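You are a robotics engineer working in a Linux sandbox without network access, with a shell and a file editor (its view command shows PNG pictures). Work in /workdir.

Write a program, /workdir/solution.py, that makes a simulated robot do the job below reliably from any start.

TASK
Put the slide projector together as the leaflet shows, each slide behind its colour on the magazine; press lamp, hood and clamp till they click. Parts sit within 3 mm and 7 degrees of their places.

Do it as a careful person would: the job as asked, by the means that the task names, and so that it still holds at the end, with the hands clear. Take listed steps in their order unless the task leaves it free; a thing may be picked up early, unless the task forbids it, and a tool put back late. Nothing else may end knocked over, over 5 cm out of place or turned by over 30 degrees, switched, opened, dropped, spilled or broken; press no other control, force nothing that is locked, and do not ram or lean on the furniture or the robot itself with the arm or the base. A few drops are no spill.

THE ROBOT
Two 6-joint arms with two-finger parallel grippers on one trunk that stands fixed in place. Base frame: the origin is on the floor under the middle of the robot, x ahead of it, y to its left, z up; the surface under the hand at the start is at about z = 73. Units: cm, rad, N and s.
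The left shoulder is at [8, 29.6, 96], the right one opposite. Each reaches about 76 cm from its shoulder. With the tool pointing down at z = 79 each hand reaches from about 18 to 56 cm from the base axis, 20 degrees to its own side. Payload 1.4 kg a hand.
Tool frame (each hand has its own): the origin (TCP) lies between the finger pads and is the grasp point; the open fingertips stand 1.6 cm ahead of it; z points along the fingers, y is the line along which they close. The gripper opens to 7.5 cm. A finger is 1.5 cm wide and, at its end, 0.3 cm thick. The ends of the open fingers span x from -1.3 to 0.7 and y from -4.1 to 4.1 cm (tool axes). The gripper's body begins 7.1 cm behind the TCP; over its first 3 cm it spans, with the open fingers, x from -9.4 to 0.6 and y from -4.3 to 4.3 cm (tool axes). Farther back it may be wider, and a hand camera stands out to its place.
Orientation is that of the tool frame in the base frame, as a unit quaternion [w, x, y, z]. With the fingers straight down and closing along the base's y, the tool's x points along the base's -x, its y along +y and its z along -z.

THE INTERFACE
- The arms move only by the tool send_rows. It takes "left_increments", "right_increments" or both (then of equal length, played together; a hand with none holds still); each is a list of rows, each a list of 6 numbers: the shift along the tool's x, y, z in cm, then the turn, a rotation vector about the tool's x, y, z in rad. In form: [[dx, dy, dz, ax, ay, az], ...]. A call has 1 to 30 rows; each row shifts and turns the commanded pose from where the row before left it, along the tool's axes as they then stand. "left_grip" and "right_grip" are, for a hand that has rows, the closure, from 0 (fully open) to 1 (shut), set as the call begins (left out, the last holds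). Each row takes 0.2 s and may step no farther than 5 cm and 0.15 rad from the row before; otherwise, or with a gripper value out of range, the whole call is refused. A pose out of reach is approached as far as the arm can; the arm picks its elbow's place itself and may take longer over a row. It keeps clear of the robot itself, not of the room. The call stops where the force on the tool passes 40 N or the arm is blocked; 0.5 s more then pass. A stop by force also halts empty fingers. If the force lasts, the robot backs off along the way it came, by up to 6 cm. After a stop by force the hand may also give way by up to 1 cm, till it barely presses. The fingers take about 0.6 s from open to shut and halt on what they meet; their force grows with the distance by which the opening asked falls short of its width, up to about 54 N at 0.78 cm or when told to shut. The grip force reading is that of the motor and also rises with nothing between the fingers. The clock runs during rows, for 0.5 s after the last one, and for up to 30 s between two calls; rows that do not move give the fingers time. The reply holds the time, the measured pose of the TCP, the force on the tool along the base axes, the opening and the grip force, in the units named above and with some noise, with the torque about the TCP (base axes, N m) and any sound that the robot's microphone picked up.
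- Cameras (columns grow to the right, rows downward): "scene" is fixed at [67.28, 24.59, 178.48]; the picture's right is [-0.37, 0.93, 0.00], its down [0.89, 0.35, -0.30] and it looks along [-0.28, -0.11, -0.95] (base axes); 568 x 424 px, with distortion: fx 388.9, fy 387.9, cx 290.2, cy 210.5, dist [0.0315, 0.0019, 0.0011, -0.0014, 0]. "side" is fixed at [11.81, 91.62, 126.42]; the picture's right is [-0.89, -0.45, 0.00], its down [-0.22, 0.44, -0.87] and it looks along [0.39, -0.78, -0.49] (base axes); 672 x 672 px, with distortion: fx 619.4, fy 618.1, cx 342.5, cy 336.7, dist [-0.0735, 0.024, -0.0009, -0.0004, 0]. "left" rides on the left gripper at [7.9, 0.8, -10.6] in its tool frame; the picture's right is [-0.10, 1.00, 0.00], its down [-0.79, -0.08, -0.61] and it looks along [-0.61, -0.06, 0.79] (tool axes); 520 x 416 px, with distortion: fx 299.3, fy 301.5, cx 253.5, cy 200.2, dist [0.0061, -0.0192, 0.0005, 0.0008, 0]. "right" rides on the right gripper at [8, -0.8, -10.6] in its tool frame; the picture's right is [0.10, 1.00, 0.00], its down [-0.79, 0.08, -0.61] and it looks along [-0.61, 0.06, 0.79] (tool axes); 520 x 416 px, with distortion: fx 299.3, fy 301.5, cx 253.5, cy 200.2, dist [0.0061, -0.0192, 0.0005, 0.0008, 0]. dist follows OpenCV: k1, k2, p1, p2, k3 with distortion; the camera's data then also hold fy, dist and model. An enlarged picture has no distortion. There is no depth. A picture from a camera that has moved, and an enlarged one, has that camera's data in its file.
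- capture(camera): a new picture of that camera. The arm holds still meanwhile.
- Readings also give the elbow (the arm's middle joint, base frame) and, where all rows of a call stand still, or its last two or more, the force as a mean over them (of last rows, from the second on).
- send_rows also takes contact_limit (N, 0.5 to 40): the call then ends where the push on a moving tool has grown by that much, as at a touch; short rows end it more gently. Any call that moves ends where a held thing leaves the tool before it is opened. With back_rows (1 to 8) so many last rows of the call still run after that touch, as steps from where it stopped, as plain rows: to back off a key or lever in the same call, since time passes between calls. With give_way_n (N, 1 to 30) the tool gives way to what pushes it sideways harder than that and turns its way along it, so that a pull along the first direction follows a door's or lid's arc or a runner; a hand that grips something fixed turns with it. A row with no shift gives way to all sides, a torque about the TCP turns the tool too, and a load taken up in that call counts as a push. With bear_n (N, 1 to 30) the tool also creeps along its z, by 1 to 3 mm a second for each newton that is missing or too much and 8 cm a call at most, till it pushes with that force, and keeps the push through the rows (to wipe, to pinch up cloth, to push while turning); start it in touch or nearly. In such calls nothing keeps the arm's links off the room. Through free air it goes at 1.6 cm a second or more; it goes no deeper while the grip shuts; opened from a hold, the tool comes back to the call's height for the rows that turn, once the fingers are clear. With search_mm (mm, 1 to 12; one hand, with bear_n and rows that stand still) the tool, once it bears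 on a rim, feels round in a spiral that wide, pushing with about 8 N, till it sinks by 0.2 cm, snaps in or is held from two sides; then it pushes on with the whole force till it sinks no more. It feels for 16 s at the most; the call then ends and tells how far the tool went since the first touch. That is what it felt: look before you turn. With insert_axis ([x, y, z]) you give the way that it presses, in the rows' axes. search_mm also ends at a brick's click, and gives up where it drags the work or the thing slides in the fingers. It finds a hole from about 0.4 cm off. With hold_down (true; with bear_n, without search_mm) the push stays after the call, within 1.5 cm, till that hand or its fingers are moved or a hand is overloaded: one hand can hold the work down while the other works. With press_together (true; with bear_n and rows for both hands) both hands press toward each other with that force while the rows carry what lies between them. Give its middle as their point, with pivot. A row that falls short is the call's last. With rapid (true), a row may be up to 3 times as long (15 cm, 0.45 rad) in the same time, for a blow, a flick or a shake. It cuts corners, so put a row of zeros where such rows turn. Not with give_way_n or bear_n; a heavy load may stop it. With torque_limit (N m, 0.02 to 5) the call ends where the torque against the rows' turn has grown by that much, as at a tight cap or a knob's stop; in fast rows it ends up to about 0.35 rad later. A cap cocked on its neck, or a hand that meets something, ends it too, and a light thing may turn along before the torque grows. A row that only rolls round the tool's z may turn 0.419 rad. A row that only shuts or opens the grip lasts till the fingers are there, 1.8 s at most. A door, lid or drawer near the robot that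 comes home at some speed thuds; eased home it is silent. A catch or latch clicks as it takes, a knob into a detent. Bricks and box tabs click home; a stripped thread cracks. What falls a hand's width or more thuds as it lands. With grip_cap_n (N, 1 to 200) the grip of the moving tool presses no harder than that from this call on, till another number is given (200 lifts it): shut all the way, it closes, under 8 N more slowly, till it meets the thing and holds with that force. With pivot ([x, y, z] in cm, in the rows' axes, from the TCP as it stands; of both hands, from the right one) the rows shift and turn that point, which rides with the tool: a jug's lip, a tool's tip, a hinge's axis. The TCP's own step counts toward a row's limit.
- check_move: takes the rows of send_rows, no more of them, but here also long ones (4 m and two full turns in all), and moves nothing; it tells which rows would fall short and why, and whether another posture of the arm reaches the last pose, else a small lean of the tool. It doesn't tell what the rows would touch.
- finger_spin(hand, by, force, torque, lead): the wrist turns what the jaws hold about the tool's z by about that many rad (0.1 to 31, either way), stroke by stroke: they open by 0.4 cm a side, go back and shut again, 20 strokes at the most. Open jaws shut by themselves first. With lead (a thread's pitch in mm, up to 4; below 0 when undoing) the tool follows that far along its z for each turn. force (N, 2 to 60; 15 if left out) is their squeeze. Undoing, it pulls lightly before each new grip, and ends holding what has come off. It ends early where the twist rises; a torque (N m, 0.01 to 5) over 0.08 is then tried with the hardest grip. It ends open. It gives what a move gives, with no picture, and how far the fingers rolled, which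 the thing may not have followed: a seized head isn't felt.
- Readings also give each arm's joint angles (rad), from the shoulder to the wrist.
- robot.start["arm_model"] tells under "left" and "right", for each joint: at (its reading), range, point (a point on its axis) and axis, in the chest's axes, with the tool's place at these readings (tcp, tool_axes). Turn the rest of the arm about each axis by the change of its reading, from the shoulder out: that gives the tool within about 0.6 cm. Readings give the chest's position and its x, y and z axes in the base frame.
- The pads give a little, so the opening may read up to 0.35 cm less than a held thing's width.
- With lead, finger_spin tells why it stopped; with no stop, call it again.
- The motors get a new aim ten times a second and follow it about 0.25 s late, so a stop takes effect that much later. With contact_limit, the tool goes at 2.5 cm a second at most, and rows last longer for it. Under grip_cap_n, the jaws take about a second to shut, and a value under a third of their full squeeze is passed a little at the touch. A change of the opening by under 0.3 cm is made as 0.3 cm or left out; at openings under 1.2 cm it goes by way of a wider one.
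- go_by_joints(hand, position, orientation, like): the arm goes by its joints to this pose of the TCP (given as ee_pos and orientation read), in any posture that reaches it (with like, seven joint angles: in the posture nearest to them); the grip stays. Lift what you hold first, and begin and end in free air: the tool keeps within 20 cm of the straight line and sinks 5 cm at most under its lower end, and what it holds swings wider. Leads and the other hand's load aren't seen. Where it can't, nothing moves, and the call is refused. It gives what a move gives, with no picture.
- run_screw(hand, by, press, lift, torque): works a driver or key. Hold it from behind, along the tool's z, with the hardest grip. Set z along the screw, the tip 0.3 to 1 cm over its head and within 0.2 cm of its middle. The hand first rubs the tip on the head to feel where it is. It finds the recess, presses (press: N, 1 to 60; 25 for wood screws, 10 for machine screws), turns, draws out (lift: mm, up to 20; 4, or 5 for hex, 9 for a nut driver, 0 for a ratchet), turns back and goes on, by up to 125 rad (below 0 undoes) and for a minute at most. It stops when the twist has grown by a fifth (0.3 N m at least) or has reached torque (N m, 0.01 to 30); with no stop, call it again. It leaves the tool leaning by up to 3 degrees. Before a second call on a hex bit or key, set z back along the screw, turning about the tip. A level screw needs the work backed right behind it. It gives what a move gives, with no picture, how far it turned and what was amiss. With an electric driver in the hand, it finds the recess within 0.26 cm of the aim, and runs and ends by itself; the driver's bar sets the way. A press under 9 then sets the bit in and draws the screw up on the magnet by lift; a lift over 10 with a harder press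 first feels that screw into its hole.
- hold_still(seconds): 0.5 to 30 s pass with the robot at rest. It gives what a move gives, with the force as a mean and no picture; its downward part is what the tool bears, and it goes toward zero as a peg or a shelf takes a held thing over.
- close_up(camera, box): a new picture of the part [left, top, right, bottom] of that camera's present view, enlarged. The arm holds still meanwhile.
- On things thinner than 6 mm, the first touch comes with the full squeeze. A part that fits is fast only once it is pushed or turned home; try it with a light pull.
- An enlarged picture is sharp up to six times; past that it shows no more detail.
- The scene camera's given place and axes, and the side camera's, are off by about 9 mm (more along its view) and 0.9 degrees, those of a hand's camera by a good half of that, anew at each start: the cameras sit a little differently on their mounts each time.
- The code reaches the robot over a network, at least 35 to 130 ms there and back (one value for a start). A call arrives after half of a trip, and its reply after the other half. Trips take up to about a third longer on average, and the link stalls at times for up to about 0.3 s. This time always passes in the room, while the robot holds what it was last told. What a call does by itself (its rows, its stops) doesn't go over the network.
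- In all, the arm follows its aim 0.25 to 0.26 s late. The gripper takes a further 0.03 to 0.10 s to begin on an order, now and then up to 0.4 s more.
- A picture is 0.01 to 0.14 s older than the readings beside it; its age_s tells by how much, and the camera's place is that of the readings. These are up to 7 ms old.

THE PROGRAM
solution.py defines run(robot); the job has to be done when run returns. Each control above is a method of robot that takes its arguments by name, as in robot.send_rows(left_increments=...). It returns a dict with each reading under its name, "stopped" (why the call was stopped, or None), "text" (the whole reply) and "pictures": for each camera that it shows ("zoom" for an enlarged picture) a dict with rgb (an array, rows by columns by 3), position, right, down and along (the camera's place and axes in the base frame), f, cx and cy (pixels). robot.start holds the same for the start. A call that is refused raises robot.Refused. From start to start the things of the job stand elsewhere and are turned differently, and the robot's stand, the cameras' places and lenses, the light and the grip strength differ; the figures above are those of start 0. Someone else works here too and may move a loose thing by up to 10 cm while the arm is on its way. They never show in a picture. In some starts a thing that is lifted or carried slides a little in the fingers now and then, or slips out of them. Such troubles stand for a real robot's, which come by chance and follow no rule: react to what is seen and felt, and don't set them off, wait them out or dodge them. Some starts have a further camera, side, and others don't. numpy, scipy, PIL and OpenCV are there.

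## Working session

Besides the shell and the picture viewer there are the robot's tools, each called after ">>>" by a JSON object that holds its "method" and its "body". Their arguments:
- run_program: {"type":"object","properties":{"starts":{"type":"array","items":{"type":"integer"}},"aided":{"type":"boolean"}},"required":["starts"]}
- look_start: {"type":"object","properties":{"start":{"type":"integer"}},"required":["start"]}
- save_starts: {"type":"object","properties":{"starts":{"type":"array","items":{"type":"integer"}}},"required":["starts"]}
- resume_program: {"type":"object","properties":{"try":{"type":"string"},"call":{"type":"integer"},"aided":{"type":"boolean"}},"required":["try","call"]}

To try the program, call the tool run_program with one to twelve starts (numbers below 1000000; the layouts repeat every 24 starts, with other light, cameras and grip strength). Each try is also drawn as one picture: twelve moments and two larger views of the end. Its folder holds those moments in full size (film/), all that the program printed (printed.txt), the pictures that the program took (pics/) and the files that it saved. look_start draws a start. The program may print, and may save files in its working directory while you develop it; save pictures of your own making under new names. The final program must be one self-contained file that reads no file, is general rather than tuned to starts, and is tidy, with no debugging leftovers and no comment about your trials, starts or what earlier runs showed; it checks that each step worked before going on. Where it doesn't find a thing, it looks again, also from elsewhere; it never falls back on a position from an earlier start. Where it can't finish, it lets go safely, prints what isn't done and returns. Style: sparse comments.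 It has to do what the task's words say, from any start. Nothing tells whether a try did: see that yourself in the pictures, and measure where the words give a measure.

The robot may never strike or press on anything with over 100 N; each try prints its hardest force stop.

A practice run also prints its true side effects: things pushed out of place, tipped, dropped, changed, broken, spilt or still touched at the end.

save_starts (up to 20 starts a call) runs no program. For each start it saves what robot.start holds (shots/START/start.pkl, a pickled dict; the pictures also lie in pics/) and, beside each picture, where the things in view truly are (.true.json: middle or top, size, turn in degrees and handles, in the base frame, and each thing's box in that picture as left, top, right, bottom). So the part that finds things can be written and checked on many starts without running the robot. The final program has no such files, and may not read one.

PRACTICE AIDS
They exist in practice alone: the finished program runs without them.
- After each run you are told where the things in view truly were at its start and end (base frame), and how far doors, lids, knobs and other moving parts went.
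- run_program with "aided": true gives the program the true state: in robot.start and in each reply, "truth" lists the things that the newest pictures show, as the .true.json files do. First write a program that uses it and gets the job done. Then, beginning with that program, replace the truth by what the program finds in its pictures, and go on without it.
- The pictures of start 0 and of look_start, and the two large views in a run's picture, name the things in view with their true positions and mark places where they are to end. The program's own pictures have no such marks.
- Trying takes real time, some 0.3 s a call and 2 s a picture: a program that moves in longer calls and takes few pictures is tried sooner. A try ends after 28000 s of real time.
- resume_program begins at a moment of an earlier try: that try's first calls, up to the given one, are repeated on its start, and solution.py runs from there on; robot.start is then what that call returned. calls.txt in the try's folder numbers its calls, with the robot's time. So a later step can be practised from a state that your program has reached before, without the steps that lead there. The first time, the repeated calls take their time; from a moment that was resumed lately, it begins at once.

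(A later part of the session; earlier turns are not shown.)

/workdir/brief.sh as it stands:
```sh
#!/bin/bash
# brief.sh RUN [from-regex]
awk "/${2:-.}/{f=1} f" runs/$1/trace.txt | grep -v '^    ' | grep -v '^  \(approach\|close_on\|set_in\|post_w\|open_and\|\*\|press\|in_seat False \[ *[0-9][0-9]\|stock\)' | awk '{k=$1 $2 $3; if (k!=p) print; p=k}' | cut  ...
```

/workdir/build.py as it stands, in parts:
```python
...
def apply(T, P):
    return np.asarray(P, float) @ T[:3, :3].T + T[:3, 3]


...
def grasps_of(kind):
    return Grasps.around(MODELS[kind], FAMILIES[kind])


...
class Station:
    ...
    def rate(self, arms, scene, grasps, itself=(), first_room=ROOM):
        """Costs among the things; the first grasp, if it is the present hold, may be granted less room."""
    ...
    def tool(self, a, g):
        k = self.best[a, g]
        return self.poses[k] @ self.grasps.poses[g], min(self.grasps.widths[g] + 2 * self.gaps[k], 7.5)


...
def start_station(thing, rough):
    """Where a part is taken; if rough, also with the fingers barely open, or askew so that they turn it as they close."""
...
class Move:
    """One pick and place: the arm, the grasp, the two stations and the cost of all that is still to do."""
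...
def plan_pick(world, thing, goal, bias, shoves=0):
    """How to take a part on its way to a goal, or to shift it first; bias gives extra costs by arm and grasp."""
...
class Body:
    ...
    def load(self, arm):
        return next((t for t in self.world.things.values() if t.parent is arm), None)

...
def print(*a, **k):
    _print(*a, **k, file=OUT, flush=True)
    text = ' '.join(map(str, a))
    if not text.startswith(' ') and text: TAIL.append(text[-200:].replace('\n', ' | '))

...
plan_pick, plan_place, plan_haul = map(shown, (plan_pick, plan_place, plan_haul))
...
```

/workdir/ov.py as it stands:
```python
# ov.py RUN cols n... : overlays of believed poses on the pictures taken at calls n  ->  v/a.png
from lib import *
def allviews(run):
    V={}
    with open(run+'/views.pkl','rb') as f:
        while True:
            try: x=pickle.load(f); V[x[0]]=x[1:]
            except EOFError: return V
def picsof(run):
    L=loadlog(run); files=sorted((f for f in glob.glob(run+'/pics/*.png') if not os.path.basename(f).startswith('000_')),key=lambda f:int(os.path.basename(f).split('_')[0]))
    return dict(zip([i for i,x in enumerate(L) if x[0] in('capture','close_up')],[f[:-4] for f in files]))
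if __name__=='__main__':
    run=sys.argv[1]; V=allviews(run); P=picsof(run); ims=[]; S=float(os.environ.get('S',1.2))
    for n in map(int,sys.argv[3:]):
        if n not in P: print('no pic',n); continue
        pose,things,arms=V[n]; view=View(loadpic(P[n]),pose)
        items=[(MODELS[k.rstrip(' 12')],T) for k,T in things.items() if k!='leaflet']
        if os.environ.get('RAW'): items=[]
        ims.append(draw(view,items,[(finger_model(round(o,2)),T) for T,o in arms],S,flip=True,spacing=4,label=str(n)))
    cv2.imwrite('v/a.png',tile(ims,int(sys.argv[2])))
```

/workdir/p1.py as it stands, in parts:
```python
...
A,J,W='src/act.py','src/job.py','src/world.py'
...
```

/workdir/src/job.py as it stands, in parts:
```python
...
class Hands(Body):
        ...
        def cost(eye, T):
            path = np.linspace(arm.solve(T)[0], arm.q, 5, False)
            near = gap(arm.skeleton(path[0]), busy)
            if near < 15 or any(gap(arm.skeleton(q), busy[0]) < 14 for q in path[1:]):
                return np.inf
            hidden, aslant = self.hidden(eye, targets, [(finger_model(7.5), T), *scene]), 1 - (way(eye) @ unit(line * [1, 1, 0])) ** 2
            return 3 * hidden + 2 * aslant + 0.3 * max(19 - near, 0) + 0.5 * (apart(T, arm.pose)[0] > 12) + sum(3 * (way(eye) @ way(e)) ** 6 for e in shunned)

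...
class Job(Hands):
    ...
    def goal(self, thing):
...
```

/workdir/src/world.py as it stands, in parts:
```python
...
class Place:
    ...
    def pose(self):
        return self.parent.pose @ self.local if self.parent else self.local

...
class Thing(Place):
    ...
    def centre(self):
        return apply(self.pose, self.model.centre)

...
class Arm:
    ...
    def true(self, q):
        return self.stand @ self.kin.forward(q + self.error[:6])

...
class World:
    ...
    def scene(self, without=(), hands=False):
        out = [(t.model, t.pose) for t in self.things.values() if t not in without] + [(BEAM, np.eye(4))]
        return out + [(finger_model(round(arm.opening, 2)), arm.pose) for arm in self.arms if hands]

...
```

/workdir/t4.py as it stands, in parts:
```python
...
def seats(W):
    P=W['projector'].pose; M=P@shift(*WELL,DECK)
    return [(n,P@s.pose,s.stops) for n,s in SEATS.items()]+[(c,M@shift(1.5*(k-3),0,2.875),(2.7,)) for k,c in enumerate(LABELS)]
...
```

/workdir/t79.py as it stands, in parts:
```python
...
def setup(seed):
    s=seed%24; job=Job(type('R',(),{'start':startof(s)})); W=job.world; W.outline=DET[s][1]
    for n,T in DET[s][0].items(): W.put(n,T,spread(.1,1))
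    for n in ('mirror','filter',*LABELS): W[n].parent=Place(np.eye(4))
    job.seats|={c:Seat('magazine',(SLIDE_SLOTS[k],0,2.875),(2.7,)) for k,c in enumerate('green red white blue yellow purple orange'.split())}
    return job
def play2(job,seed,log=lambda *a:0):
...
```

```bash
cd /workdir && ./brief.sh 060_start258 '== lens' | head -30; echo; ./brief.sh 060_start282 '== lens' | head -30; cat t53.py; cat t79.py; cat t81.py
```

```text
 == lens (call 389, t=824.3)
  plan_pick R g=673 w=4.30 cost=4.16 skew=0 tilts 45>25  0.4s
the fingers did not close on the lens
found lens[72.3 -0.5 75.2] missing []
  plan_pick L g=415 w=4.36 cost=8.67 skew=0 tilts 56>57 via [65.   10.   75.21] up [0. 0. 1.] 2.2s
  plan_place L g=0 w=4.26 cost=5.00 skew=0 tilts 0>54 via [63.   12.   75.21] up [0. 0. 1.] 1.9s
  witness ok
  plan_pick L g=187 w=3.82 cost=2.04 skew=0 tilts 37>22  0.4s
  plan_place L g=0 w=3.71 cost=0.35 skew=0 tilts 0>23  0.2s
  witness ok
  in_seat True [0.03 0.01 0.62] [8.99 4.02 6.29]
 == clamp (call 465, t=1009.6)
  plan_pick R g=102 w=5.26 cost=4.37 skew=0 tilts 20>22 via [ 39.32 -22.19  74.2 ] up [-1.  0.  0.] 1.4s
  plan_place R g=0 w=5.13 cost=4.36 skew=0 tilts 0>22 via [ 39.32 -22.19  74.2 ] up [-1.  0.  0.] 1.3s
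  witness ok
  plan_pick R g=203 w=5.26 cost=1.07 skew=0 tilts 38>53  0.1s
  plan_place R g=0 w=5.16 cost=0.80 skew=0 tilts 0>52  0.1s
  witness ok
  in_seat True [0.04 0.12 1.17] [8.35 3.97 5.44]
  witness ok
  clicked True
  in_seat True [0.03 0.   1.15] [8.45 4.01 5.32]
 == magazine (call 537, t=1172.4)
  plan_pick R g=354 w=5.67 cost=0.90 skew=0 tilts 14>15  0.2s
  plan_place R g=0 w=5.63 cost=0.53 skew=0 tilts 0>15  0.1s
  witness ok
  in_seat True [0.04 0.02 0.07] [ 0.97 -4.78  3.02]
  labels
  labels ['green', 'red', 'white', 'blue', 'yellow', 'purple', 'orange']
 == green (call 564, t=1228.2)

 == lens (call 281, t=585.5)
  plan_pick R g=671 w=4.30 cost=4.13 skew=0 tilts 42>18  0.4s
the fingers did not close on the lens
found lens[71.8 -0.8 75.2] missing []
  plan_pick L g=415 w=4.36 cost=8.91 skew=0 tilts 57>57 via [63.   28.   75.21] up [0. 0. 1.] 2.1s
  plan_place L g=0 w=4.35 cost=4.91 skew=0 tilts 0>57 via [67.    4.   75.21] up [0. 0. 1.] 1.1s
  witness ok
the lens has slid in the fingers
  plan_place L g=0 w=4.35 cost=5.51 skew=0 tilts 0>60 via [67.   10.   75.21] up [0. 0. 1.] 2.9s
  witness ok
  plan_pick L g=404 w=4.36 cost=2.59 skew=0 tilts 31>21  0.4s
  plan_place L g=0 w=4.35 cost=0.35 skew=0 tilts 0>21  0.2s
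  witness ok
  in_seat True [0.06 0.01 0.12] [9.02 4.05 6.29]
 == clamp (call 362, t=777.4)
  plan_pick R g=104 w=5.26 cost=6.93 skew=0 tilts 27>30 via [ 64.73 -19.37  75.  ] up [-1.  0.  0.] 2.7s
  plan_place R g=0 w=5.13 cost=6.84 skew=0 tilts 0>30 via [42.73  3.37 77.2 ] up [-1.  0.  0.] 1.5s
  witness ok
  in_seat False [  6.98   2.95 108.25] [11.67 -0.77  4.21]
  plan_pick R g=203 w=5.26 cost=1.30 skew=0 tilts 38>53  0.1s
  plan_place R g=0 w=5.19 cost=0.68 skew=0 tilts 0>52  0.1s
  witness ok
  in_seat True [0.02 0.14 1.2 ] [8.35 3.99 5.46]
  witness ok
  clicked True
  in_seat True [0.02 0.04 0.8 ] [8.39 4.03 5.28]
 == magazine (call 430, t=926.8)
  plan_pick R g=354 w=5.67 cost=0.70 skew=0 tilts 15>15  0.2s
  plan_place R g=0 w=5.63 cost=0.57 skew=0 tilts 0>15  0.1s
  witness ok
# offline planner on synthetic layouts (mixed from the 24): python t53.py seeds...   (B=22,5 limits the base layouts)
from lib import *
import time
DET=[pickle.load(open(f'v/det{s}.pkl','rb')) for s in range(24)]
corner=lambda s: np.array([*DET[s][1][:,:2].min(0),0])
BASES=eval('['+os.environ.get('B','*range(24)')+']')
def synthetic(seed):
    g=np.random.default_rng(seed); s=g.choice(BASES); job=Job(type('R',(),{'start':startof(s)})); W=job.world; W.outline=DET[s][1]
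    loose=['projector','lamp','hood','lens','clamp','condenser 1','condenser 2']
    for n,T in DET[s][0].items():
        if n not in loose: W.put(n,T,spread(.1,1))
    for n in ('mirror','filter',*LABELS): W[n].parent=Place(np.eye(4))
    for n in loose:
        m=MODELS[n.rstrip(' 12')]
        for k in range(2000):
            s2=g.integers(24); T=raised(DET[s2][0][n],corner(s)-corner(s2)); c=apply(T,m.centre)
            yaw=g.uniform(-np.pi,np.pi) if n!='projector' or g.random()<.5 else g.normal()*.1
            c=c+[*g.uniform(-2.5,2.5,2)*(1 if n!='projector' else .5),0]
            R=rot(EZ,yaw)@T[:3,:3]
            if n!='projector':
                i=np.abs(R[2]).argmax(); R=Rot.align_vectors(EZ*np.sign(R[2,i]),R[:,i])[0].as_matrix()@R
            T=resting(m,R,np.array([c[0],c[1],TOP]))
            lv=W.level(apply(T,m.points))
            if n=='projector' and lv.max()>TOP: continue
            T=raised(T,(lv.max()-TOP)*EZ)
            hull=lambda m,T: cv2.convexHull(np.float32(apply(T,m.points)[:,:2]))
            if any(cv2.intersectConvexConvex(hull(m,T),hull(t.model,t.pose))[0]>0 for t in W.things.values() if 'tray' not in t.name): continue
            if min(inside(W,P) for P in apply(T,m.corners))>-0.5 and clearance(raised(T,.9*EZ),m.skin(.8),.6,W.scene())[0]>0: break
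        else: print('crowded',n)
        W.put(n,T,spread(.1,1))
    job.seats|={c:Seat('magazine',(SLIDE_SLOTS[k],0,2.875),(2.7,)) for k,c in enumerate(LABELS) if k in(0,6)}
    return s,job
def play(job,upto=None):
    W=job.world; line=''
    for n in job.seats:
        t=W[n]; out=''; shoves=0
        if n==upto: return line
        for _ in range(9):
            plan=lambda: plan_pick(W,t,job.goal(t),0,shoves)
            step=plan_pull(W,job.done,lambda: plan().cost) if job.pulls<4 or np.isinf(plan().cost) else None
            if step is not None: job.pulls+=1; W['projector'].local=raised(W['projector'].local,step); out+=f'pull{step[:2].astype(int)},'
            goal=job.goal(t); m=plan_pick(W,t,goal,0,shoves)
            if isinstance(m,Stroke): out+=f'drag{m.force:.0f}N{np.linalg.norm(m.way[-1]):.0f},'; t.local=m.second.pose; shoves+=1; continue
            if not np.isfinite(m.cost): out+='NOWAY'+('s' if np.isinf(m.first.cost.min()) else '')+('g' if np.isinf(goal.cost.min()) else ''); break
            k=m.first.best[m.a,m.g]; out+=f"{'~' if m.first.skews[k] else ''}{m.cost:.0f},"
            if m.second is goal: break
            t=W.put(n,m.second.poses[m.second.best[m.a,m.g]],spread(.1,1),m.second.holder) or W[n]
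        else: out+='LONG'
        if out.count(',')>2 or any(c.isalpha() or c=='~' for c in out): line+=f' {n[:4]}:{out}'
        W.put(n,W[job.seats[n].holder].pose@job.seats[n].pose,spread(.1,1),W[job.seats[n].holder]); job.done.add(n)
    return line
if __name__=='__main__':
  for seed in map(int,sys.argv[1:]):
        t0=time.time(); s,job=synthetic(seed); P=job.world['projector']
        print(seed,f'({s}) x={P.local[0,3]:.0f} {np.degrees(np.arctan2(P.local[1,0],P.local[0,0])):.0f}',play(job),f'{time.time()-t0:.0f}s',flush=True)
# t79.py seeds : offline job with plan_place and noise on the real layouts (layout = seed % 24)
from t53 import *
def jog(T,c,rng,a,b): return shift(c+[*rng.normal(0,a,2),0])@turn(EZ,np.radians(rng.normal(0,b)))@shift(-c)@T
def setup(seed):
    s=seed%24; job=Job(type('R',(),{'start':startof(s)})); W=job.world; W.outline=DET[s][1]
    for n,T in DET[s][0].items(): W.put(n,T,spread(.1,1))
    for n in ('mirror','filter',*LABELS): W[n].parent=Place(np.eye(4))
    job.seats|={c:Seat('magazine',(SLIDE_SLOTS[k],0,2.875),(2.7,)) for k,c in enumerate('green red white blue yellow purple orange'.split())}
    return job
def play2(job,seed,log=lambda *a:0):
    W=job.world; line=''; rng=np.random.default_rng(seed)
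    for n in job.seats:
        t=W[n]; out=''; shoves=0
        for _ in range(10):
            plan=lambda: plan_pick(W,t,job.goal(t),0,shoves)
            step=plan_pull(W,job.done,lambda: plan().cost) if job.pulls<4 or np.isinf(plan().cost) else None
            if step is not None:
                job.pulls+=1; p=W['projector']; T=raised(p.local,step*rng.uniform(0.8,1.02)); p.local=jog(T,T[:3,3],rng,0.3,3); out+=f'pull{step[:2].astype(int)},'*(job.pulls>1)
            goal=job.goal(t); m=plan_pick(W,t,goal,0,shoves)
            if isinstance(m,Stroke): out+=f'drag{m.force:.0f}N{np.linalg.norm(m.way[-1]):.0f},'; t.local=m.second.pose; shoves+=1; continue
            if not np.isfinite(m.cost): out+='NOWAY'+('s' if np.isinf(m.first.cost.min()) else '')+('g' if np.isinf(goal.cost.min()) else ''); break
            arm=W.arms[m.a]; T=m.first.tool(m.a,m.g)[0]; arm.set(T); arm.opening=arm.width=m.first.grasps.widths[m.g]-0.06
            W.put(n,arm.pose@shift(rng.normal(0,.08),0,rng.normal(0,.08))@turn(EY,rng.normal(0,.02))@inv(m.first.grasps.poses[m.g]),spread(.1,1),arm)
            goal2=job.goal(t); m2=plan_place(W,t,goal2,True); log(n,m,m2,goal,goal2)
            out+=f"{'lr'[m.a]}{m.cost:.0f}{'!'*(m.second is goal and m2.second is not goal2)},"
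            if not np.isfinite(m2.cost): out+='NOPLACE'; break
            if m2.second is goal2: break
            T=m2.second.poses[m2.second.best[m2.a,m2.g]]
            W.put(n,T if m2.second.holder else jog(T,apply(T,t.model.centre),rng,0.15,2),spread(.1,1),m2.second.holder)
        else: out+='LONG'
        if out.count(',')>2 or re.search('[A-Z!p]',out): line+=f' {n[:4]}:{out}'
        W.put(n,W[job.seats[n].holder].pose@job.seats[n].pose,spread(.1,1),W[job.seats[n].holder]); job.done.add(n)
    return line
if __name__=='__main__':
    for seed in map(int,sys.argv[1:]):
        t0=time.time(); print(seed,f'({seed%24})',play2(setup(seed),seed),f'{time.time()-t0:.0f}s',flush=True)
# skewed grasps in logged runs and how they ended
import glob,re,sys
exec(open('lib.py').read())
rows=[]
for f in sorted(glob.glob('runs/0[45]*/trace.txt')):
    if int(f[5:8])<41: continue
    L=open(f).read().split('\n'); name=None; last=None
    for i,l in enumerate(L):
        m=re.match(r'\s*== (.*) \(call',l)
        if m: name=m.group(1)
        m=re.match(r'\s*plan_pick (\w) g=(\d+) w=([\d.]+) cost=([\d.]+) skew=(-?\d+) tilts (\d+)',l)
        if m: last=m.groups()
        if l.strip().startswith('close_on') and last and name:
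            res='ok'
            for k in L[i+1:i+25]:
                if 'plan_place' in k: break
                if k.startswith('the '): res=k[4:30]; break
            rows.append((name,f[5:-10],)+last+(res,)); last=None
from collections import Counter
c=Counter()
for r in rows:
    kind=r[0].split()[0]; kind='slide' if kind in LABELS else kind
    c[kind,abs(int(r[6])),r[8]=='ok']+=1
for kind in sorted({k[0] for k in c}):
    print(kind,{s:(c[kind,s,True],c[kind,s,False]) for s in (0,12,24,36,48)})
G=grasps_of('hood')
for r in rows:
    if r[0]=='hood' and (abs(int(r[6]))>=24 or r[8]!='ok'):
        T=G.poses[int(r[3])]
        print(r[1:],np.round(apply(T,[-0.2,0,.75]),1) if int(r[1][:3])>=48 else '',np.round(T[:3,2],1))
```

```bash
cd /workdir && export OMP_NUM_THREADS=1 OPENBLAS_NUM_THREADS=1 && grep -n -i "lens" src/models.py && cat > t86.py <<'E'
# lens grasp choices on the real layouts
from t79 import *
G=grasps_of('lens')
def show(m):
    if isinstance(m,Stroke): return f'stroke {m.way[-1].round(1)} F={m.force} cost={m.cost:.1f}'
    T=G.poses[m.g]; k=m.first.best[m.a,m.g]
    return f"{'LR'[m.a]} g={m.g} w={G.widths[m.g]} cost={m.cost:.2f} skew={np.degrees(m.first.skews[k]):.0f} pad={apply(T,[-0.2,0,.75]).round(1)} tip={apply(T,[0.05,0,1.55]).round(1)} z={T[:3,2].round(2)} tilt={np.degrees(np.arccos(-m.first.tool(m.a,m.g)[0][2,2])):.0f} direct={m.second.holder is not None}"
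def upto(seed,name):
    job=setup(seed); W=job.world; seats=job.seats; names=list(seats); 
    job.seats={n:seats[n] for n in names[:names.index(name)]}; play2(job,seed); job.seats=seats
    return job
if __name__=='__main__':
  for seed in map(int,sys.argv[1:]):
    job=upto(seed,'lens'); W=job.world; t=W['lens']
    m=plan_pick(W,t,job.goal(t),0)
    print(seed,t.centre.round(1),t.pose[:3,0].round(2),show(m),flush=True)
E
(python t86.py 0 1 2 3 4 5 6 7 8 9 10 11 > v/t86a.txt &) ; python t86.py 12 13 14 15 16 17 18 19 20 21 22 23 > v/t86b.txt; sleep 20; cat v/t86a.txt v/t86b.txt
```

```text
13:LONG = ('hood', 'lens', 'magazine')
22:HOLDER_Y, RING, LENS_REST, LENS_OFFSET = -10.5, (5.0, -0.5), (-4.55, 9.52), 0.58
76:def lens_model():
110:    return Model(out + (cradle(*LENS_REST, BOARD, 1.4, 3.3, 'wood') if holders else []))
129:    'projector': projector_model(), 'magazine': magazine_model(), 'lens': lens_model(), 'hood': hood_model(),
0 [57.3 -8.7 75.6] [-0.01 -1.   -0.01] R g=195 w=3.82 cost=1.41 skew=0 pad=[-0.6  0.   0.4] tip=[-0.7  0.  -0.4] z=[-0.38  0.   -0.92] tilt=25 direct=True
1 [58.4 -4.  74.9] [-0.93 -0.38  0.01] R g=196 w=3.82 cost=0.93 skew=0 pad=[-0.5  0.   0.4] tip=[-0.7  0.  -0.4] z=[-0.5   0.   -0.87] tilt=30 direct=True
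2 [ 53.7 -29.6  76.2] [-0.08 -1.    0.  ] R g=195 w=3.82 cost=0.78 skew=0 pad=[-0.6  0.   0.4] tip=[-0.7  0.  -0.4] z=[-0.38  0.   -0.92] tilt=22 direct=True
3 [59.1 -5.  75. ] [-1.   -0.02  0.01] R g=196 w=3.82 cost=1.22 skew=0 pad=[-0.5  0.   0.4] tip=[-0.7  0.  -0.4] z=[-0.5   0.   -0.87] tilt=29 direct=True
4 [ 66.7 -13.3  75.6] [-0.9   0.43  0.1 ] R g=315 w=4.36 cost=2.21 skew=0 pad=[2.7 0.  0. ] tip=[ 2.4  0.  -0.8] z=[-0.61  0.   -0.79] tilt=37 direct=True
5 [ 67.9 -17.7  76.1] [-0.01 -1.    0.  ] R g=406 w=4.36 cost=2.32 skew=0 pad=[3.  0.  0.3] tip=[ 2.6  0.  -0.4] z=[-0.26  0.   -0.97] tilt=33 direct=True
6 [ 64.7 -18.7  75.7] [ 0.01 -1.   -0.01] R g=404 w=4.36 cost=1.99 skew=0 pad=[3.  0.  0.3] tip=[ 2.6  0.  -0.4] z=[-0.13  0.   -0.99] tilt=22 direct=True
7 [ 63.9 -19.2  75.5] [ 0.02 -1.   -0.01] R g=402 w=4.36 cost=2.62 skew=0 pad=[3.  0.  0.4] tip=[ 2.7  0.  -0.4] z=[ 0.  0. -1.] tilt=20 direct=True
8 [ 63.4 -22.3  74.9] [ 0.04 -1.   -0.01] R g=195 w=3.82 cost=1.14 skew=0 pad=[-0.6  0.   0.4] tip=[-0.7  0.  -0.4] z=[-0.38  0.   -0.92] tilt=30 direct=True
9 [59.5 -9.2 75.6] [ 0.03 -1.   -0.01] R g=195 w=3.82 cost=1.60 skew=0 pad=[-0.6  0.   0.4] tip=[-0.7  0.  -0.4] z=[-0.38  0.   -0.92] tilt=25 direct=True
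10 [ 62.4 -10.4  75.9] [-0.99 -0.17 -0.  ] R g=315 w=4.36 cost=1.66 skew=0 pad=[2.7 0.  0. ] tip=[ 2.4  0.  -0.8] z=[-0.61  0.   -0.79] tilt=38 direct=True
11 [ 57.4 -23.3  76. ] [-0.02 -1.    0.  ] R g=195 w=3.82 cost=1.57 skew=0 pad=[-0.6  0.   0.4] tip=[-0.7  0.  -0.4] z=[-0.38  0.   -0.92] tilt=24 direct=True
12 [57.8 -8.3 75.1] [1.   0.07 0.04] L g=394 w=4.36 cost=3.55 skew=0 pad=[2.7 0.  0.4] tip=[ 2.9  0.  -0.4] z=[ 0.5   0.   -0.87] tilt=43 direct=True
13 [ 64.4 -10.   75.3] [ 0.99 -0.13  0.  ] R g=151 w=3.82 cost=2.01 skew=0 pad=[-1.   0.   0.4] tip=[-0.8  0.  -0.4] z=[ 0.5   0.   -0.87] tilt=32 direct=True
14 [ 65.  -17.9  76.1] [-0.96 -0.28 -0.03] R g=63 w=3.82 cost=6.94 skew=0 pad=[-0.5  0.   0. ] tip=[-0.7  0.   0.8] z=[-0.5   0.    0.87] tilt=33 direct=False
15 [ 53.4 -11.7  75.2] [ 0.79 -0.6   0.14] L g=186 w=3.82 cost=1.91 skew=0 pad=[-0.5  0.   0.4] tip=[-0.3  0.  -0.4] z=[ 0.5   0.   -0.87] tilt=38 direct=True
16 [ 59.4 -25.1  76.2] [-0.06 -1.   -0.  ] R g=195 w=3.82 cost=1.14 skew=0 pad=[-0.6  0.   0.4] tip=[-0.7  0.  -0.4] z=[-0.38  0.   -0.92] tilt=25 direct=True
17 [ 59.2 -14.1  75.5] [ 0.   -1.   -0.01] R g=195 w=3.82 cost=1.26 skew=0 pad=[-0.6  0.   0.4] tip=[-0.7  0.  -0.4] z=[-0.38  0.   -0.92] tilt=25 direct=True
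18 [67.4 -3.8 75.6] [-0.42  0.91  0.03] R g=671 w=4.3 cost=4.25 skew=0 pad=[3.1 0.  0.4] tip=[ 3.2  0.  -0.4] z=[-0.26  0.   -0.97] tilt=42 direct=True
19 [ 54.2 -19.3  75.6] [ 0. -1. -0.] R g=195 w=3.82 cost=0.92 skew=0 pad=[-0.6  0.   0.4] tip=[-0.7  0.  -0.4] z=[-0.38  0.   -0.92] tilt=23 direct=True
20 [ 64.  -24.   76.3] [-0. -1. -0.] R g=406 w=4.36 cost=2.07 skew=0 pad=[3.  0.  0.3] tip=[ 2.6  0.  -0.4] z=[-0.26  0.   -0.97] tilt=25 direct=True
21 [ 58.3 -24.   75.6] [ 0.01 -1.   -0.01] R g=195 w=3.82 cost=1.41 skew=0 pad=[-0.6  0.   0.4] tip=[-0.7  0.  -0.4] z=[-0.38  0.   -0.92] tilt=25 direct=True
22 [77.7 -7.5 75.2] [-0.94  0.34  0.03] stroke [-1.4 -7.9  0. ] F=3.5 cost=11.4
23 [ 64.2 -12.6  76.2] [-0.04 -1.   -0.  ] R g=671 w=4.3 cost=2.99 skew=0 pad=[3.1 0.  0.4] tip=[ 3.2  0.  -0.4] z=[-0.26  0.   -0.97] tilt=25 direct=True
```

```bash
cd /workdir && sed -n 70,84p src/models.py; grep -l "g=67[0-9] w=4.30" runs/0[3-6]*/trace.txt; for f in $(grep -l "w=4.30" runs/0[4-6]*/trace.txt); do echo $f; grep -A12 "plan_pick.*w=4.30" $f | grep -E "plan_pick|plan_place|^the |close_on" | cut -c1-150 | head -5; done
```

```text
            x0, x1 = max(1.5 * (k - 4) + 0.2, -inner_a), min(1.5 * (k - 3) - 0.2, inner_a)
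            out.append(bevelled(x0, x1, s * 1.93, s * inner_b, floor, 2.57, 0.22, (0.22 * (k > 0), 0.22 * (k < 7), 0, 0), 'beige'))
    out.append(rounded(a - 0.2, a + 1.53, -0.98, 0.98, 1.36, 2.34, 0.15, 0.15, 'dark'))
    return Model(out + [box(x - 0.6, x + 0.6, -b - 0.01, -b, 0.89, 2.3, 'unknown') for x in SLIDE_SLOTS])


def lens_model():
    return Model([disc(2.145, -3.85, 'dark', 0, height=1.1), disc(1.91, -2.75, 'steel', 0, height=4.41),
                  disc(2.17, 1.7, 'dark', 0, height=2.15), disc(2.21, 2.46, 'scarlet', 0, height=0.31)])


def hood_model():
    vents = [box(x - 0.114, x + 0.114, s * 3.69, s * 3.7, 2.32, 5.33, 'dark') for s in SIGNS for x in -5.12 + 0.702 * np.arange(9)]
    walls = [box(*span, 0, 6.8, 'cream') for s in SIGNS for span in ((-6.6, 6.6, s * 3.44, s * 3.69), (s * 6.35, s * 6.6, -3.44, 3.44))]
    roof = [box(-6.35, 6.35, -3.44, 3.44, *layer) for layer in ((6.55, 6.6, 'unknown'), (6.6, 6.8, 'cream', 'none'))]
runs/039_start138/trace.txt
runs/040_start162/trace.txt
runs/049_start186/trace.txt
runs/057_start234/trace.txt
runs/060_start258/trace.txt
runs/060_start282/trace.txt
runs/040_start158/trace.txt
  plan_pick R g=721 w=4.30 cost=3.11 skew=0 tilts 25>45  0.3s
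  plan_pick R g=721 w=4.30 cost=3.11 skew=0 tilts 25>45  0.3s
  plan_pick R g=721 w=4.30 cost=2.62 skew=0 tilts 25>45  0.3s
  close_on (call 385)
  plan_place R g=0 w=4.31 cost=0.58 skew=0 tilts 0>45  0.1s
runs/040_start162/trace.txt
  plan_pick R g=671 w=4.30 cost=4.35 skew=0 tilts 42>18  0.4s
  plan_pick R g=671 w=4.30 cost=4.35 skew=0 tilts 42>18  0.4s
  plan_pick R g=671 w=4.30 cost=3.85 skew=0 tilts 42>18  0.4s
  close_on (call 342)
the fingers did not close on the lens
runs/040_start166/trace.txt
  plan_pick R g=681 w=4.30 cost=6.38 skew=0 tilts 58>53  0.3s
  plan_pick R g=681 w=4.30 cost=6.38 skew=0 tilts 58>53  0.3s
  plan_pick R g=681 w=4.30 cost=5.90 skew=0 tilts 58>53  0.3s
  close_on (call 379)
  plan_place R g=0 w=4.32 cost=0.67 skew=0 tilts 0>52  0.2s
runs/040_start167/trace.txt
  plan_pick R g=497 w=4.30 cost=2.62 skew=0 tilts 34>30  0.3s
  plan_pick R g=497 w=4.30 cost=2.62 skew=0 tilts 34>30  0.3s
  plan_pick R g=195 w=3.82 cost=1.99 skew=0 tilts 30>22  0.3s
  close_on (call 293)
runs/047_start1094/trace.txt
  plan_pick R g=721 w=4.30 cost=3.33 skew=0 tilts 25>45  0.4s
  plan_pick R g=721 w=4.30 cost=3.33 skew=0 tilts 25>45  0.4s
  plan_pick R g=721 w=4.30 cost=2.75 skew=0 tilts 24>45  0.3s
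  close_on (call 302)
  plan_place R g=0 w=4.29 cost=0.70 skew=0 tilts 0>53  0.2s
runs/049_start180/trace.txt
runs/049_start186/trace.txt
  plan_pick R g=673 w=4.30 cost=4.17 skew=0 tilts 45>25  0.4s
  plan_pick R g=673 w=4.30 cost=4.17 skew=0 tilts 45>25  0.4s
  plan_pick R g=673 w=4.30 cost=3.68 skew=0 tilts 45>25  0.4s
  close_on (call 280)
the fingers did not close on the lens
runs/049_start196/trace.txt
runs/050_start197/trace.txt
runs/054_start22/trace.txt
  plan_pick R g=683 w=4.30 cost=16.17 skew=48 tilts 58>60 via [ 69.   -36.    76.01] up [0. 0. 1.] 2.7s
  plan_pick R g=683 w=4.30 cost=16.17 skew=48 tilts 58>60 via [ 69.   -36.    76.01] up [0. 0. 1.] 2.7s
runs/055_start228/trace.txt
runs/055_start230/trace.txt
  plan_pick R g=541 w=4.30 cost=3.00 skew=0 tilts 18>52  0.3s
  plan_pick R g=541 w=4.30 cost=3.00 skew=0 tilts 18>52  0.3s
  plan_pick R g=541 w=4.30 cost=2.51 skew=0 tilts 18>52  0.3s
  close_on (call 358)
  plan_place R g=0 w=4.34 cost=0.75 skew=0 tilts 0>51  0.1s
runs/057_start234/trace.txt
  plan_pick R g=673 w=4.30 cost=4.30 skew=0 tilts 45>25  0.4s
  plan_pick R g=673 w=4.30 cost=4.30 skew=0 tilts 45>25  0.3s
  plan_pick R g=673 w=4.30 cost=3.88 skew=0 tilts 45>25  0.3s
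  close_on (call 358)
the fingers did not close on the lens
runs/057_start238/trace.txt
  plan_pick R g=681 w=4.30 cost=5.36 skew=0 tilts 58>53  0.3s
  close_on (call 306)
runs/060_start258/trace.txt
  plan_pick R g=673 w=4.30 cost=4.16 skew=0 tilts 45>25  0.4s
  plan_pick R g=673 w=4.30 cost=4.16 skew=0 tilts 45>25  0.3s
  plan_pick R g=673 w=4.30 cost=3.79 skew=0 tilts 45>25  0.4s
  close_on (call 392)
the fingers did not close on the lens
runs/060_start262/trace.txt
  plan_pick R g=681 w=4.30 cost=3.81 skew=0 tilts 51>53  0.2s
  plan_pick R g=681 w=4.30 cost=3.81 skew=0 tilts 51>53  0.2s
  plan_pick R g=681 w=4.30 cost=3.23 skew=0 tilts 52>53  0.3s
  close_on (call 437)
  plan_place R g=0 w=4.25 cost=0.63 skew=0 tilts 0>52  0.2s
runs/060_start282/trace.txt
  plan_pick R g=671 w=4.30 cost=4.13 skew=0 tilts 42>18  0.4s
  plan_pick R g=671 w=4.30 cost=4.13 skew=0 tilts 42>18  0.3s
  plan_pick R g=671 w=4.30 cost=3.77 skew=0 tilts 42>18  0.4s
  close_on (call 284)
the fingers did not close on the lens
runs/060_start286/trace.txt
  plan_pick R g=681 w=4.30 cost=10.36 skew=48 tilts 52>53  0.4s
  plan_pick R g=681 w=4.30 cost=10.36 skew=48 tilts 52>53  0.4s
  plan_pick R g=681 w=4.30 cost=5.29 skew=0 tilts 58>53  0.2s
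  close_on (call 429)
  plan_place R g=0 w=4.32 cost=0.73 skew=0 tilts 0>53  0.2s
```

```bash
cd /workdir && awk '/close_on \(call 284\)/{f=1} f{print; n++} n>30{exit}' runs/060_start282/trace.txt | cut -c1-220; sed -n 283,296p runs/060_start282/calls.txt | cut -c1-250; ls runs/060_start282/pics | awk 'NR>0' | tr '\n' ' ' | cut -c1-300; cat zoomov.py | head -40
```

```text
  close_on (call 284)
    #285 t=601.2 r n=21 [63.55, -1.15, 79.13] F[0.6, -0.5, 0.1] op=5.2/0.1 
    @286 r   slide tra 0.50/142/c1 d=0.17,0.1;  *lens 0.59/327/c3 d=0.14,0.2
    #287 t=606.1 r n=20 [65.39, -0.59, 77.27] F[-1.9, -2.3, -0.4] op=5.2/0.2 
    #288 t=608.6 r n=2 [65.49, -0.64, 77.42] F[0.6, 0.0, -0.2] op=0.0/29.0 
    #289 t=610.0 r n=2 [65.42, -0.66, 77.34] F[-0.2, -0.3, 0.5] op=5.24/0.1 
the fingers did not close on the lens
    #290 t=610.7 r n=1 [65.42, -0.66, 77.34] F[-0.8, -0.3, -0.9] op=5.24/0.0 
    #291 t=614.1 r n=14 [62.13, -1.55, 86.46] F[0.8, 0.6, -1.1] op=5.24/0.1 
    #292 t=620.3 r n=28 [14.09, -59.82, 101.09] F[-0.4, 2.1, 0.0] op=5.24/0.1 
  stock @302
  *slide tra 0.72/507/c0 d=0.01,0.0
  *optics tr 0.78/536/c1 d=0.03,0.0
  *projector 0.59/699/c0 d=0.01,0.0
found lens[71.8 -0.8 75.2] missing []
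  in_seat False [ 25.27   4.15 158.91] [16.93 27.99  2.16]
  plan_pick L g=415 w=4.36 cost=8.91 skew=0 tilts 57>57 via [63.   28.   75.21] up [0. 0. 1.] 2.1s
  approach (call 302)
  plan_pick L g=415 w=4.36 cost=8.91 skew=0 tilts 57>57 via [63.   28.   75.21] up [0. 0. 1.] 2.1s
    #303 t=637.3 l n=29 [67.77, 3.9, 87.19] F[-3.2, 1.8, -0.2] op=5.3/0.0 
    #304 t=640.1 l n=11 [59.04, 8.88, 84.41] F[3.7, -1.7, -0.1] op=7.5/0.2 
    @305 l   slide tra 0.54/359/c1 d=0.10,0.1;  *lens 0.62/321/c1 d=0.10,1.2
  plan_pick L g=415 w=4.36 cost=8.26 skew=0 tilts 58>57 via [63.   28.   75.21] up [0. 0. 1.] 2.1s
  close_on (call 305)
    #306 t=645.3 l n=11 [67.76, 3.84, 87.06] F[-3.9, 1.6, 0.3] op=5.29/0.0 
    #307 t=650.1 l n=21 [68.87, 3.13, 77.54] F[-0.1, -0.5, -0.1] op=5.29/0.0 
    @308 l   slide tra 0.65/339/c1 d=0.10,0.0;  *lens 0.76/164/c1 d=0.06,0.6
    #309 t=655.1 l n=21 [70.78, 2.31, 75.8] F[0.0, -0.8, -0.1] op=5.29/0.1 
    #310 t=658.5 l n=14 [70.78, 2.36, 75.73] F[-0.2, -0.7, 0.4] op=5.29/0.1 
    #311 t=659.9 l n=2 [70.86, 2.35, 75.83] F[-0.4, 0.2, 1.9] op=4.35/28.6 
    #312 t=661.4 l n=5 [70.28, 2.56, 76.75] F[-0.2, 0.4, -1.2] op=4.33/28.0 
283 595.7 s send_rows
284 595.7 s close_up
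285 601.2 s send_rows
286 601.2 s close_up
287 606.1 s send_rows
288 608.6 s send_rows
289 610.0 s send_rows
290 610.7 s send_rows
291 614.1 s send_rows
292 620.3 s send_rows
293 620.4 s capture
294 620.4 s close_up
295 620.5 s close_up
296 620.5 s close_up
000_left.json 000_left.png 000_right.json 000_right.png 000_scene.json 000_scene.png 000_side.json 000_side.png 004_scene.json 004_scene.png 005_zoom.json 005_zoom.png 006_zoom.json 006_zoom.png 007_zoom.json 007_zoom.png 008_zoom.json 008_zoom.png 009_zoom.json 009_zoom.png 010_zoom.json 010_zoom.p
# zoomov.py RUN thing cols n... : enlarged crops around a thing with its believed outline
from ov import *
run,name=sys.argv[1:3]; V=allviews(run); P=picsof(run); ims=[]; W=int(os.environ.get('W',420))
for n in map(int,sys.argv[4:]):
    pose,things,arms=V[n]; p=loadpic(P[n]); view=View(p,pose); M=MODELS[name.rstrip(' 12')]
    c=apply(things[name],M.centre); r=float(os.environ.get('R',1.15))*M.radius*view.f/view.depth(c); uv=view.project(c); k=W/2/r
    rgb=cv2.warpAffine(p['rgb'],np.array([[k,0,W/2-k*uv[0]],[0,k,W/2-k*uv[1]]]),(W,W),flags=cv2.INTER_CUBIC)
    v=View(dict(rgb=rgb,f=view.f*k,cx=W/2+k*(view.c[0]-uv[0]),cy=W/2+k*(view.c[1]-uv[1])),pose)
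    items=[(M,things[name])]+[(MODELS[q.rstrip(' 12')],T) for q,T in things.items() if q not in('leaflet',name)]
    ims.append(draw(v,[] if os.environ.get('RAW') else items+[(finger_model(round(o,2)),T) for T,o in arms],[],1,flip=True,spacing=5,label=str(n)))
cv2.imwrite('v/a.png',tile(ims,int(sys.argv[3])))
```

```bash
cd /workdir && export OMP_NUM_THREADS=1 OPENBLAS_NUM_THREADS=1 && W=620 R=1.9 python zoomov.py runs/060_start282 lens 2 284 286
```

```text
(no output)
```

View /workdir/v/a.png

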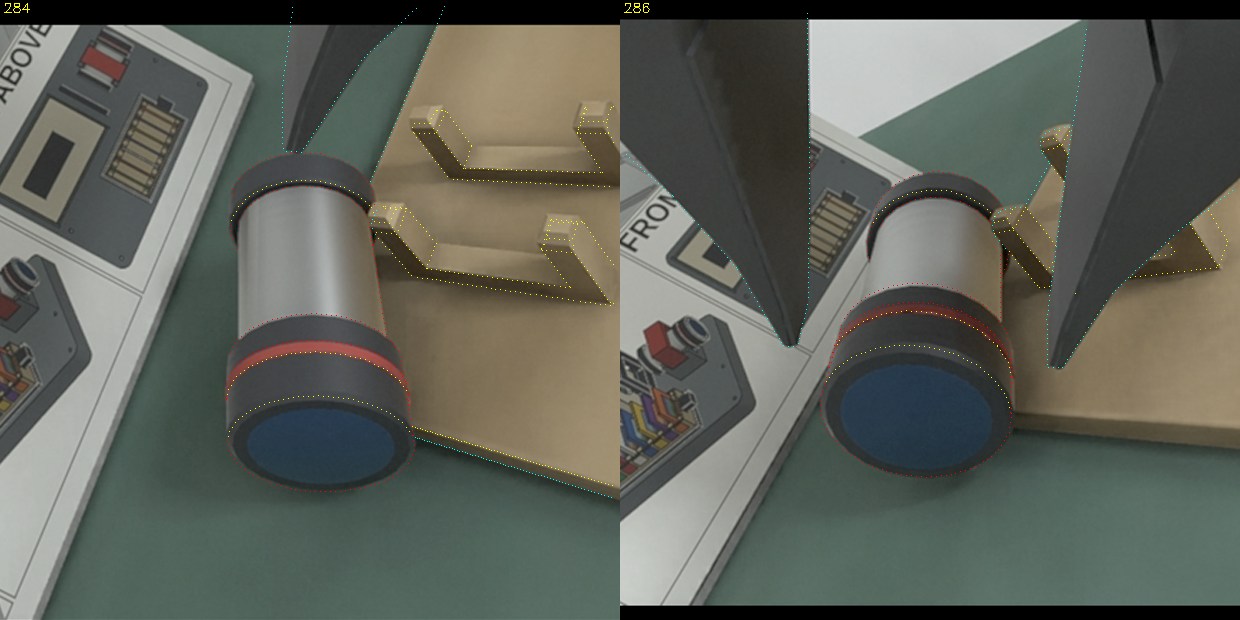

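```bash
cd /workdir && export OMP_NUM_THREADS=1 OPENBLAS_NUM_THREADS=1 && python - <<'E'
import json,glob
for f in glob.glob('shots/18/pics/*scene*.true.json')[:1]:
    for t in json.load(open(f)) if isinstance(json.load(open(f)),list) else json.load(open(f)).get('things',[]):
        if 'lens' in str(t)[:60]: print(t)
E
cat > t87.py <<'E'
from t86 import *
job=upto(int(sys.argv[1]),'lens'); W=job.world; t=W['lens']; scene=W.scene([t]); goal=job.goal(t).rate(W.arms,scene,G)
print(t.parent, t.centre)
for rough in (False,True):
    st=start_station(t,rough).rate(W.arms,scene,G,[(t.model,t.pose)])
    c=st.cost+G.costs
    for i in np.argsort(c.ravel())[:14]:
        a,g=np.unravel_index(i,c.shape)
        if np.isinf(c[a,g]): break
        T=st.tool(a,g)[0]
        print(show(Move(a,g,st,goal,c[a,g])),'twist',np.degrees(np.arcsin(T[2,1])).round(),'goal',goal.cost[a,g].round(1))
    print()
E
python t87.py 18
```

```text
{'name': 'projection lens', 'centre': [67.2, -3.8, 76.0], 'size': [7.7, 4.4, 4.4], 'yaw': 114.0, 'tilt': 0, 'foot_top_z': [73.8, 78.2], 'box': [283, 163, 312, 192]}
None [67.355 -3.79  75.586]
L g=340 w=4.36 cost=2.24 skew=0 pad=[2.7 0.  0. ] tip=[2.2 0.  0.7] z=[-0.79  0.    0.61] tilt=54 direct=True twist 20.0 goal inf
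L g=319 w=4.36 cost=2.24 skew=0 pad=[2.7 0.  0. ] tip=[ 2.2  0.  -0.7] z=[-0.79  0.   -0.61] tilt=54 direct=True twist 20.0 goal inf
L g=415 w=4.36 cost=2.28 skew=0 pad=[2.8 0.  0.4] tip=[ 2.3  0.  -0.3] z=[-0.79  0.   -0.61] tilt=54 direct=True twist 20.0 goal inf
L g=436 w=4.36 cost=2.28 skew=0 pad=[ 2.8  0.  -0.4] tip=[2.3 0.  0.3] z=[-0.79  0.    0.61] tilt=54 direct=True twist 20.0 goal inf
R g=192 w=3.82 cost=2.56 skew=0 pad=[-0.3  0.   0.4] tip=[-0.5  0.  -0.4] z=[ 0.  0. -1.] tilt=40 direct=True twist -40.0 goal inf
R g=207 w=3.82 cost=2.56 skew=0 pad=[-0.2  0.  -0.4] tip=[-0.5  0.   0.4] z=[-0.  0.  1.] tilt=40 direct=True twist -40.0 goal inf
L g=413 w=4.36 cost=2.61 skew=0 pad=[2.8 0.  0.4] tip=[ 2.4  0.  -0.3] z=[-0.71  0.   -0.71] tilt=47 direct=True twist 20.0 goal inf
L g=438 w=4.36 cost=2.61 skew=0 pad=[ 2.8  0.  -0.4] tip=[2.4 0.  0.3] z=[-0.71  0.    0.71] tilt=47 direct=True twist 20.0 goal inf
L g=317 w=4.36 cost=2.62 skew=0 pad=[2.7 0.  0. ] tip=[ 2.3  0.  -0.7] z=[-0.71  0.   -0.71] tilt=47 direct=True twist 20.0 goal inf
L g=342 w=4.36 cost=2.62 skew=0 pad=[2.7 0.  0. ] tip=[2.3 0.  0.7] z=[-0.71  0.    0.71] tilt=47 direct=True twist 20.0 goal inf
L g=234 w=3.82 cost=2.78 skew=0 pad=[ 0.1  0.  -0.4] tip=[-0.3  0.   0.3] z=[-0.71  0.    0.71] tilt=51 direct=True twist 30.0 goal inf
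L g=233 w=3.82 cost=2.78 skew=0 pad=[0.1 0.  0.4] tip=[-0.3  0.  -0.3] z=[-0.71  0.   -0.71] tilt=51 direct=True twist 30.0 goal inf
L g=503 w=4.3 cost=2.87 skew=0 pad=[3.3 0.  0. ] tip=[ 2.8  0.  -0.7] z=[-0.79  0.   -0.61] tilt=54 direct=True twist 20.0 goal inf
L g=524 w=4.3 cost=2.87 skew=0 pad=[3.3 0.  0. ] tip=[2.8 0.  0.7] z=[-0.79  0.    0.61] tilt=54 direct=True twist 20.0 goal inf

L g=340 w=4.36 cost=2.24 skew=0 pad=[2.7 0.  0. ] tip=[2.2 0.  0.7] z=[-0.79  0.    0.61] tilt=54 direct=True twist 20.0 goal inf
L g=319 w=4.36 cost=2.24 skew=0 pad=[2.7 0.  0. ] tip=[ 2.2  0.  -0.7] z=[-0.79  0.   -0.61] tilt=54 direct=True twist 20.0 goal inf
L g=436 w=4.36 cost=2.28 skew=0 pad=[ 2.8  0.  -0.4] tip=[2.3 0.  0.3] z=[-0.79  0.    0.61] tilt=54 direct=True twist 20.0 goal inf
L g=415 w=4.36 cost=2.28 skew=0 pad=[2.8 0.  0.4] tip=[ 2.3  0.  -0.3] z=[-0.79  0.   -0.61] tilt=54 direct=True twist 20.0 goal inf
R g=207 w=3.82 cost=2.56 skew=0 pad=[-0.2  0.  -0.4] tip=[-0.5  0.   0.4] z=[-0.  0.  1.] tilt=40 direct=True twist -40.0 goal inf
R g=192 w=3.82 cost=2.56 skew=0 pad=[-0.3  0.   0.4] tip=[-0.5  0.  -0.4] z=[ 0.  0. -1.] tilt=40 direct=True twist -40.0 goal inf
L g=413 w=4.36 cost=2.61 skew=0 pad=[2.8 0.  0.4] tip=[ 2.4  0.  -0.3] z=[-0.71  0.   -0.71] tilt=47 direct=True twist 20.0 goal inf
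L g=438 w=4.36 cost=2.61 skew=0 pad=[ 2.8  0.  -0.4] tip=[2.4 0.  0.3] z=[-0.71  0.    0.71] tilt=47 direct=True twist 20.0 goal inf
L g=317 w=4.36 cost=2.62 skew=0 pad=[2.7 0.  0. ] tip=[ 2.3  0.  -0.7] z=[-0.71  0.   -0.71] tilt=47 direct=True twist 20.0 goal inf
L g=342 w=4.36 cost=2.62 skew=0 pad=[2.7 0.  0. ] tip=[2.3 0.  0.7] z=[-0.71  0.    0.71] tilt=47 direct=True twist 20.0 goal inf
L g=234 w=3.82 cost=2.78 skew=0 pad=[ 0.1  0.  -0.4] tip=[-0.3  0.   0.3] z=[-0.71  0.    0.71] tilt=51 direct=True twist 30.0 goal inf
L g=233 w=3.82 cost=2.78 skew=0 pad=[0.1 0.  0.4] tip=[-0.3  0.  -0.3] z=[-0.71  0.   -0.71] tilt=51 direct=True twist 30.0 goal inf
L g=503 w=4.3 cost=2.87 skew=0 pad=[3.3 0.  0. ] tip=[ 2.8  0.  -0.7] z=[-0.79  0.   -0.61] tilt=54 direct=True twist 20.0 goal inf
L g=524 w=4.3 cost=2.87 skew=0 pad=[3.3 0.  0. ] tip=[2.8 0.  0.7] z=[-0.79  0.    0.61] tilt=54 direct=True twist 20.0 goal inf
```

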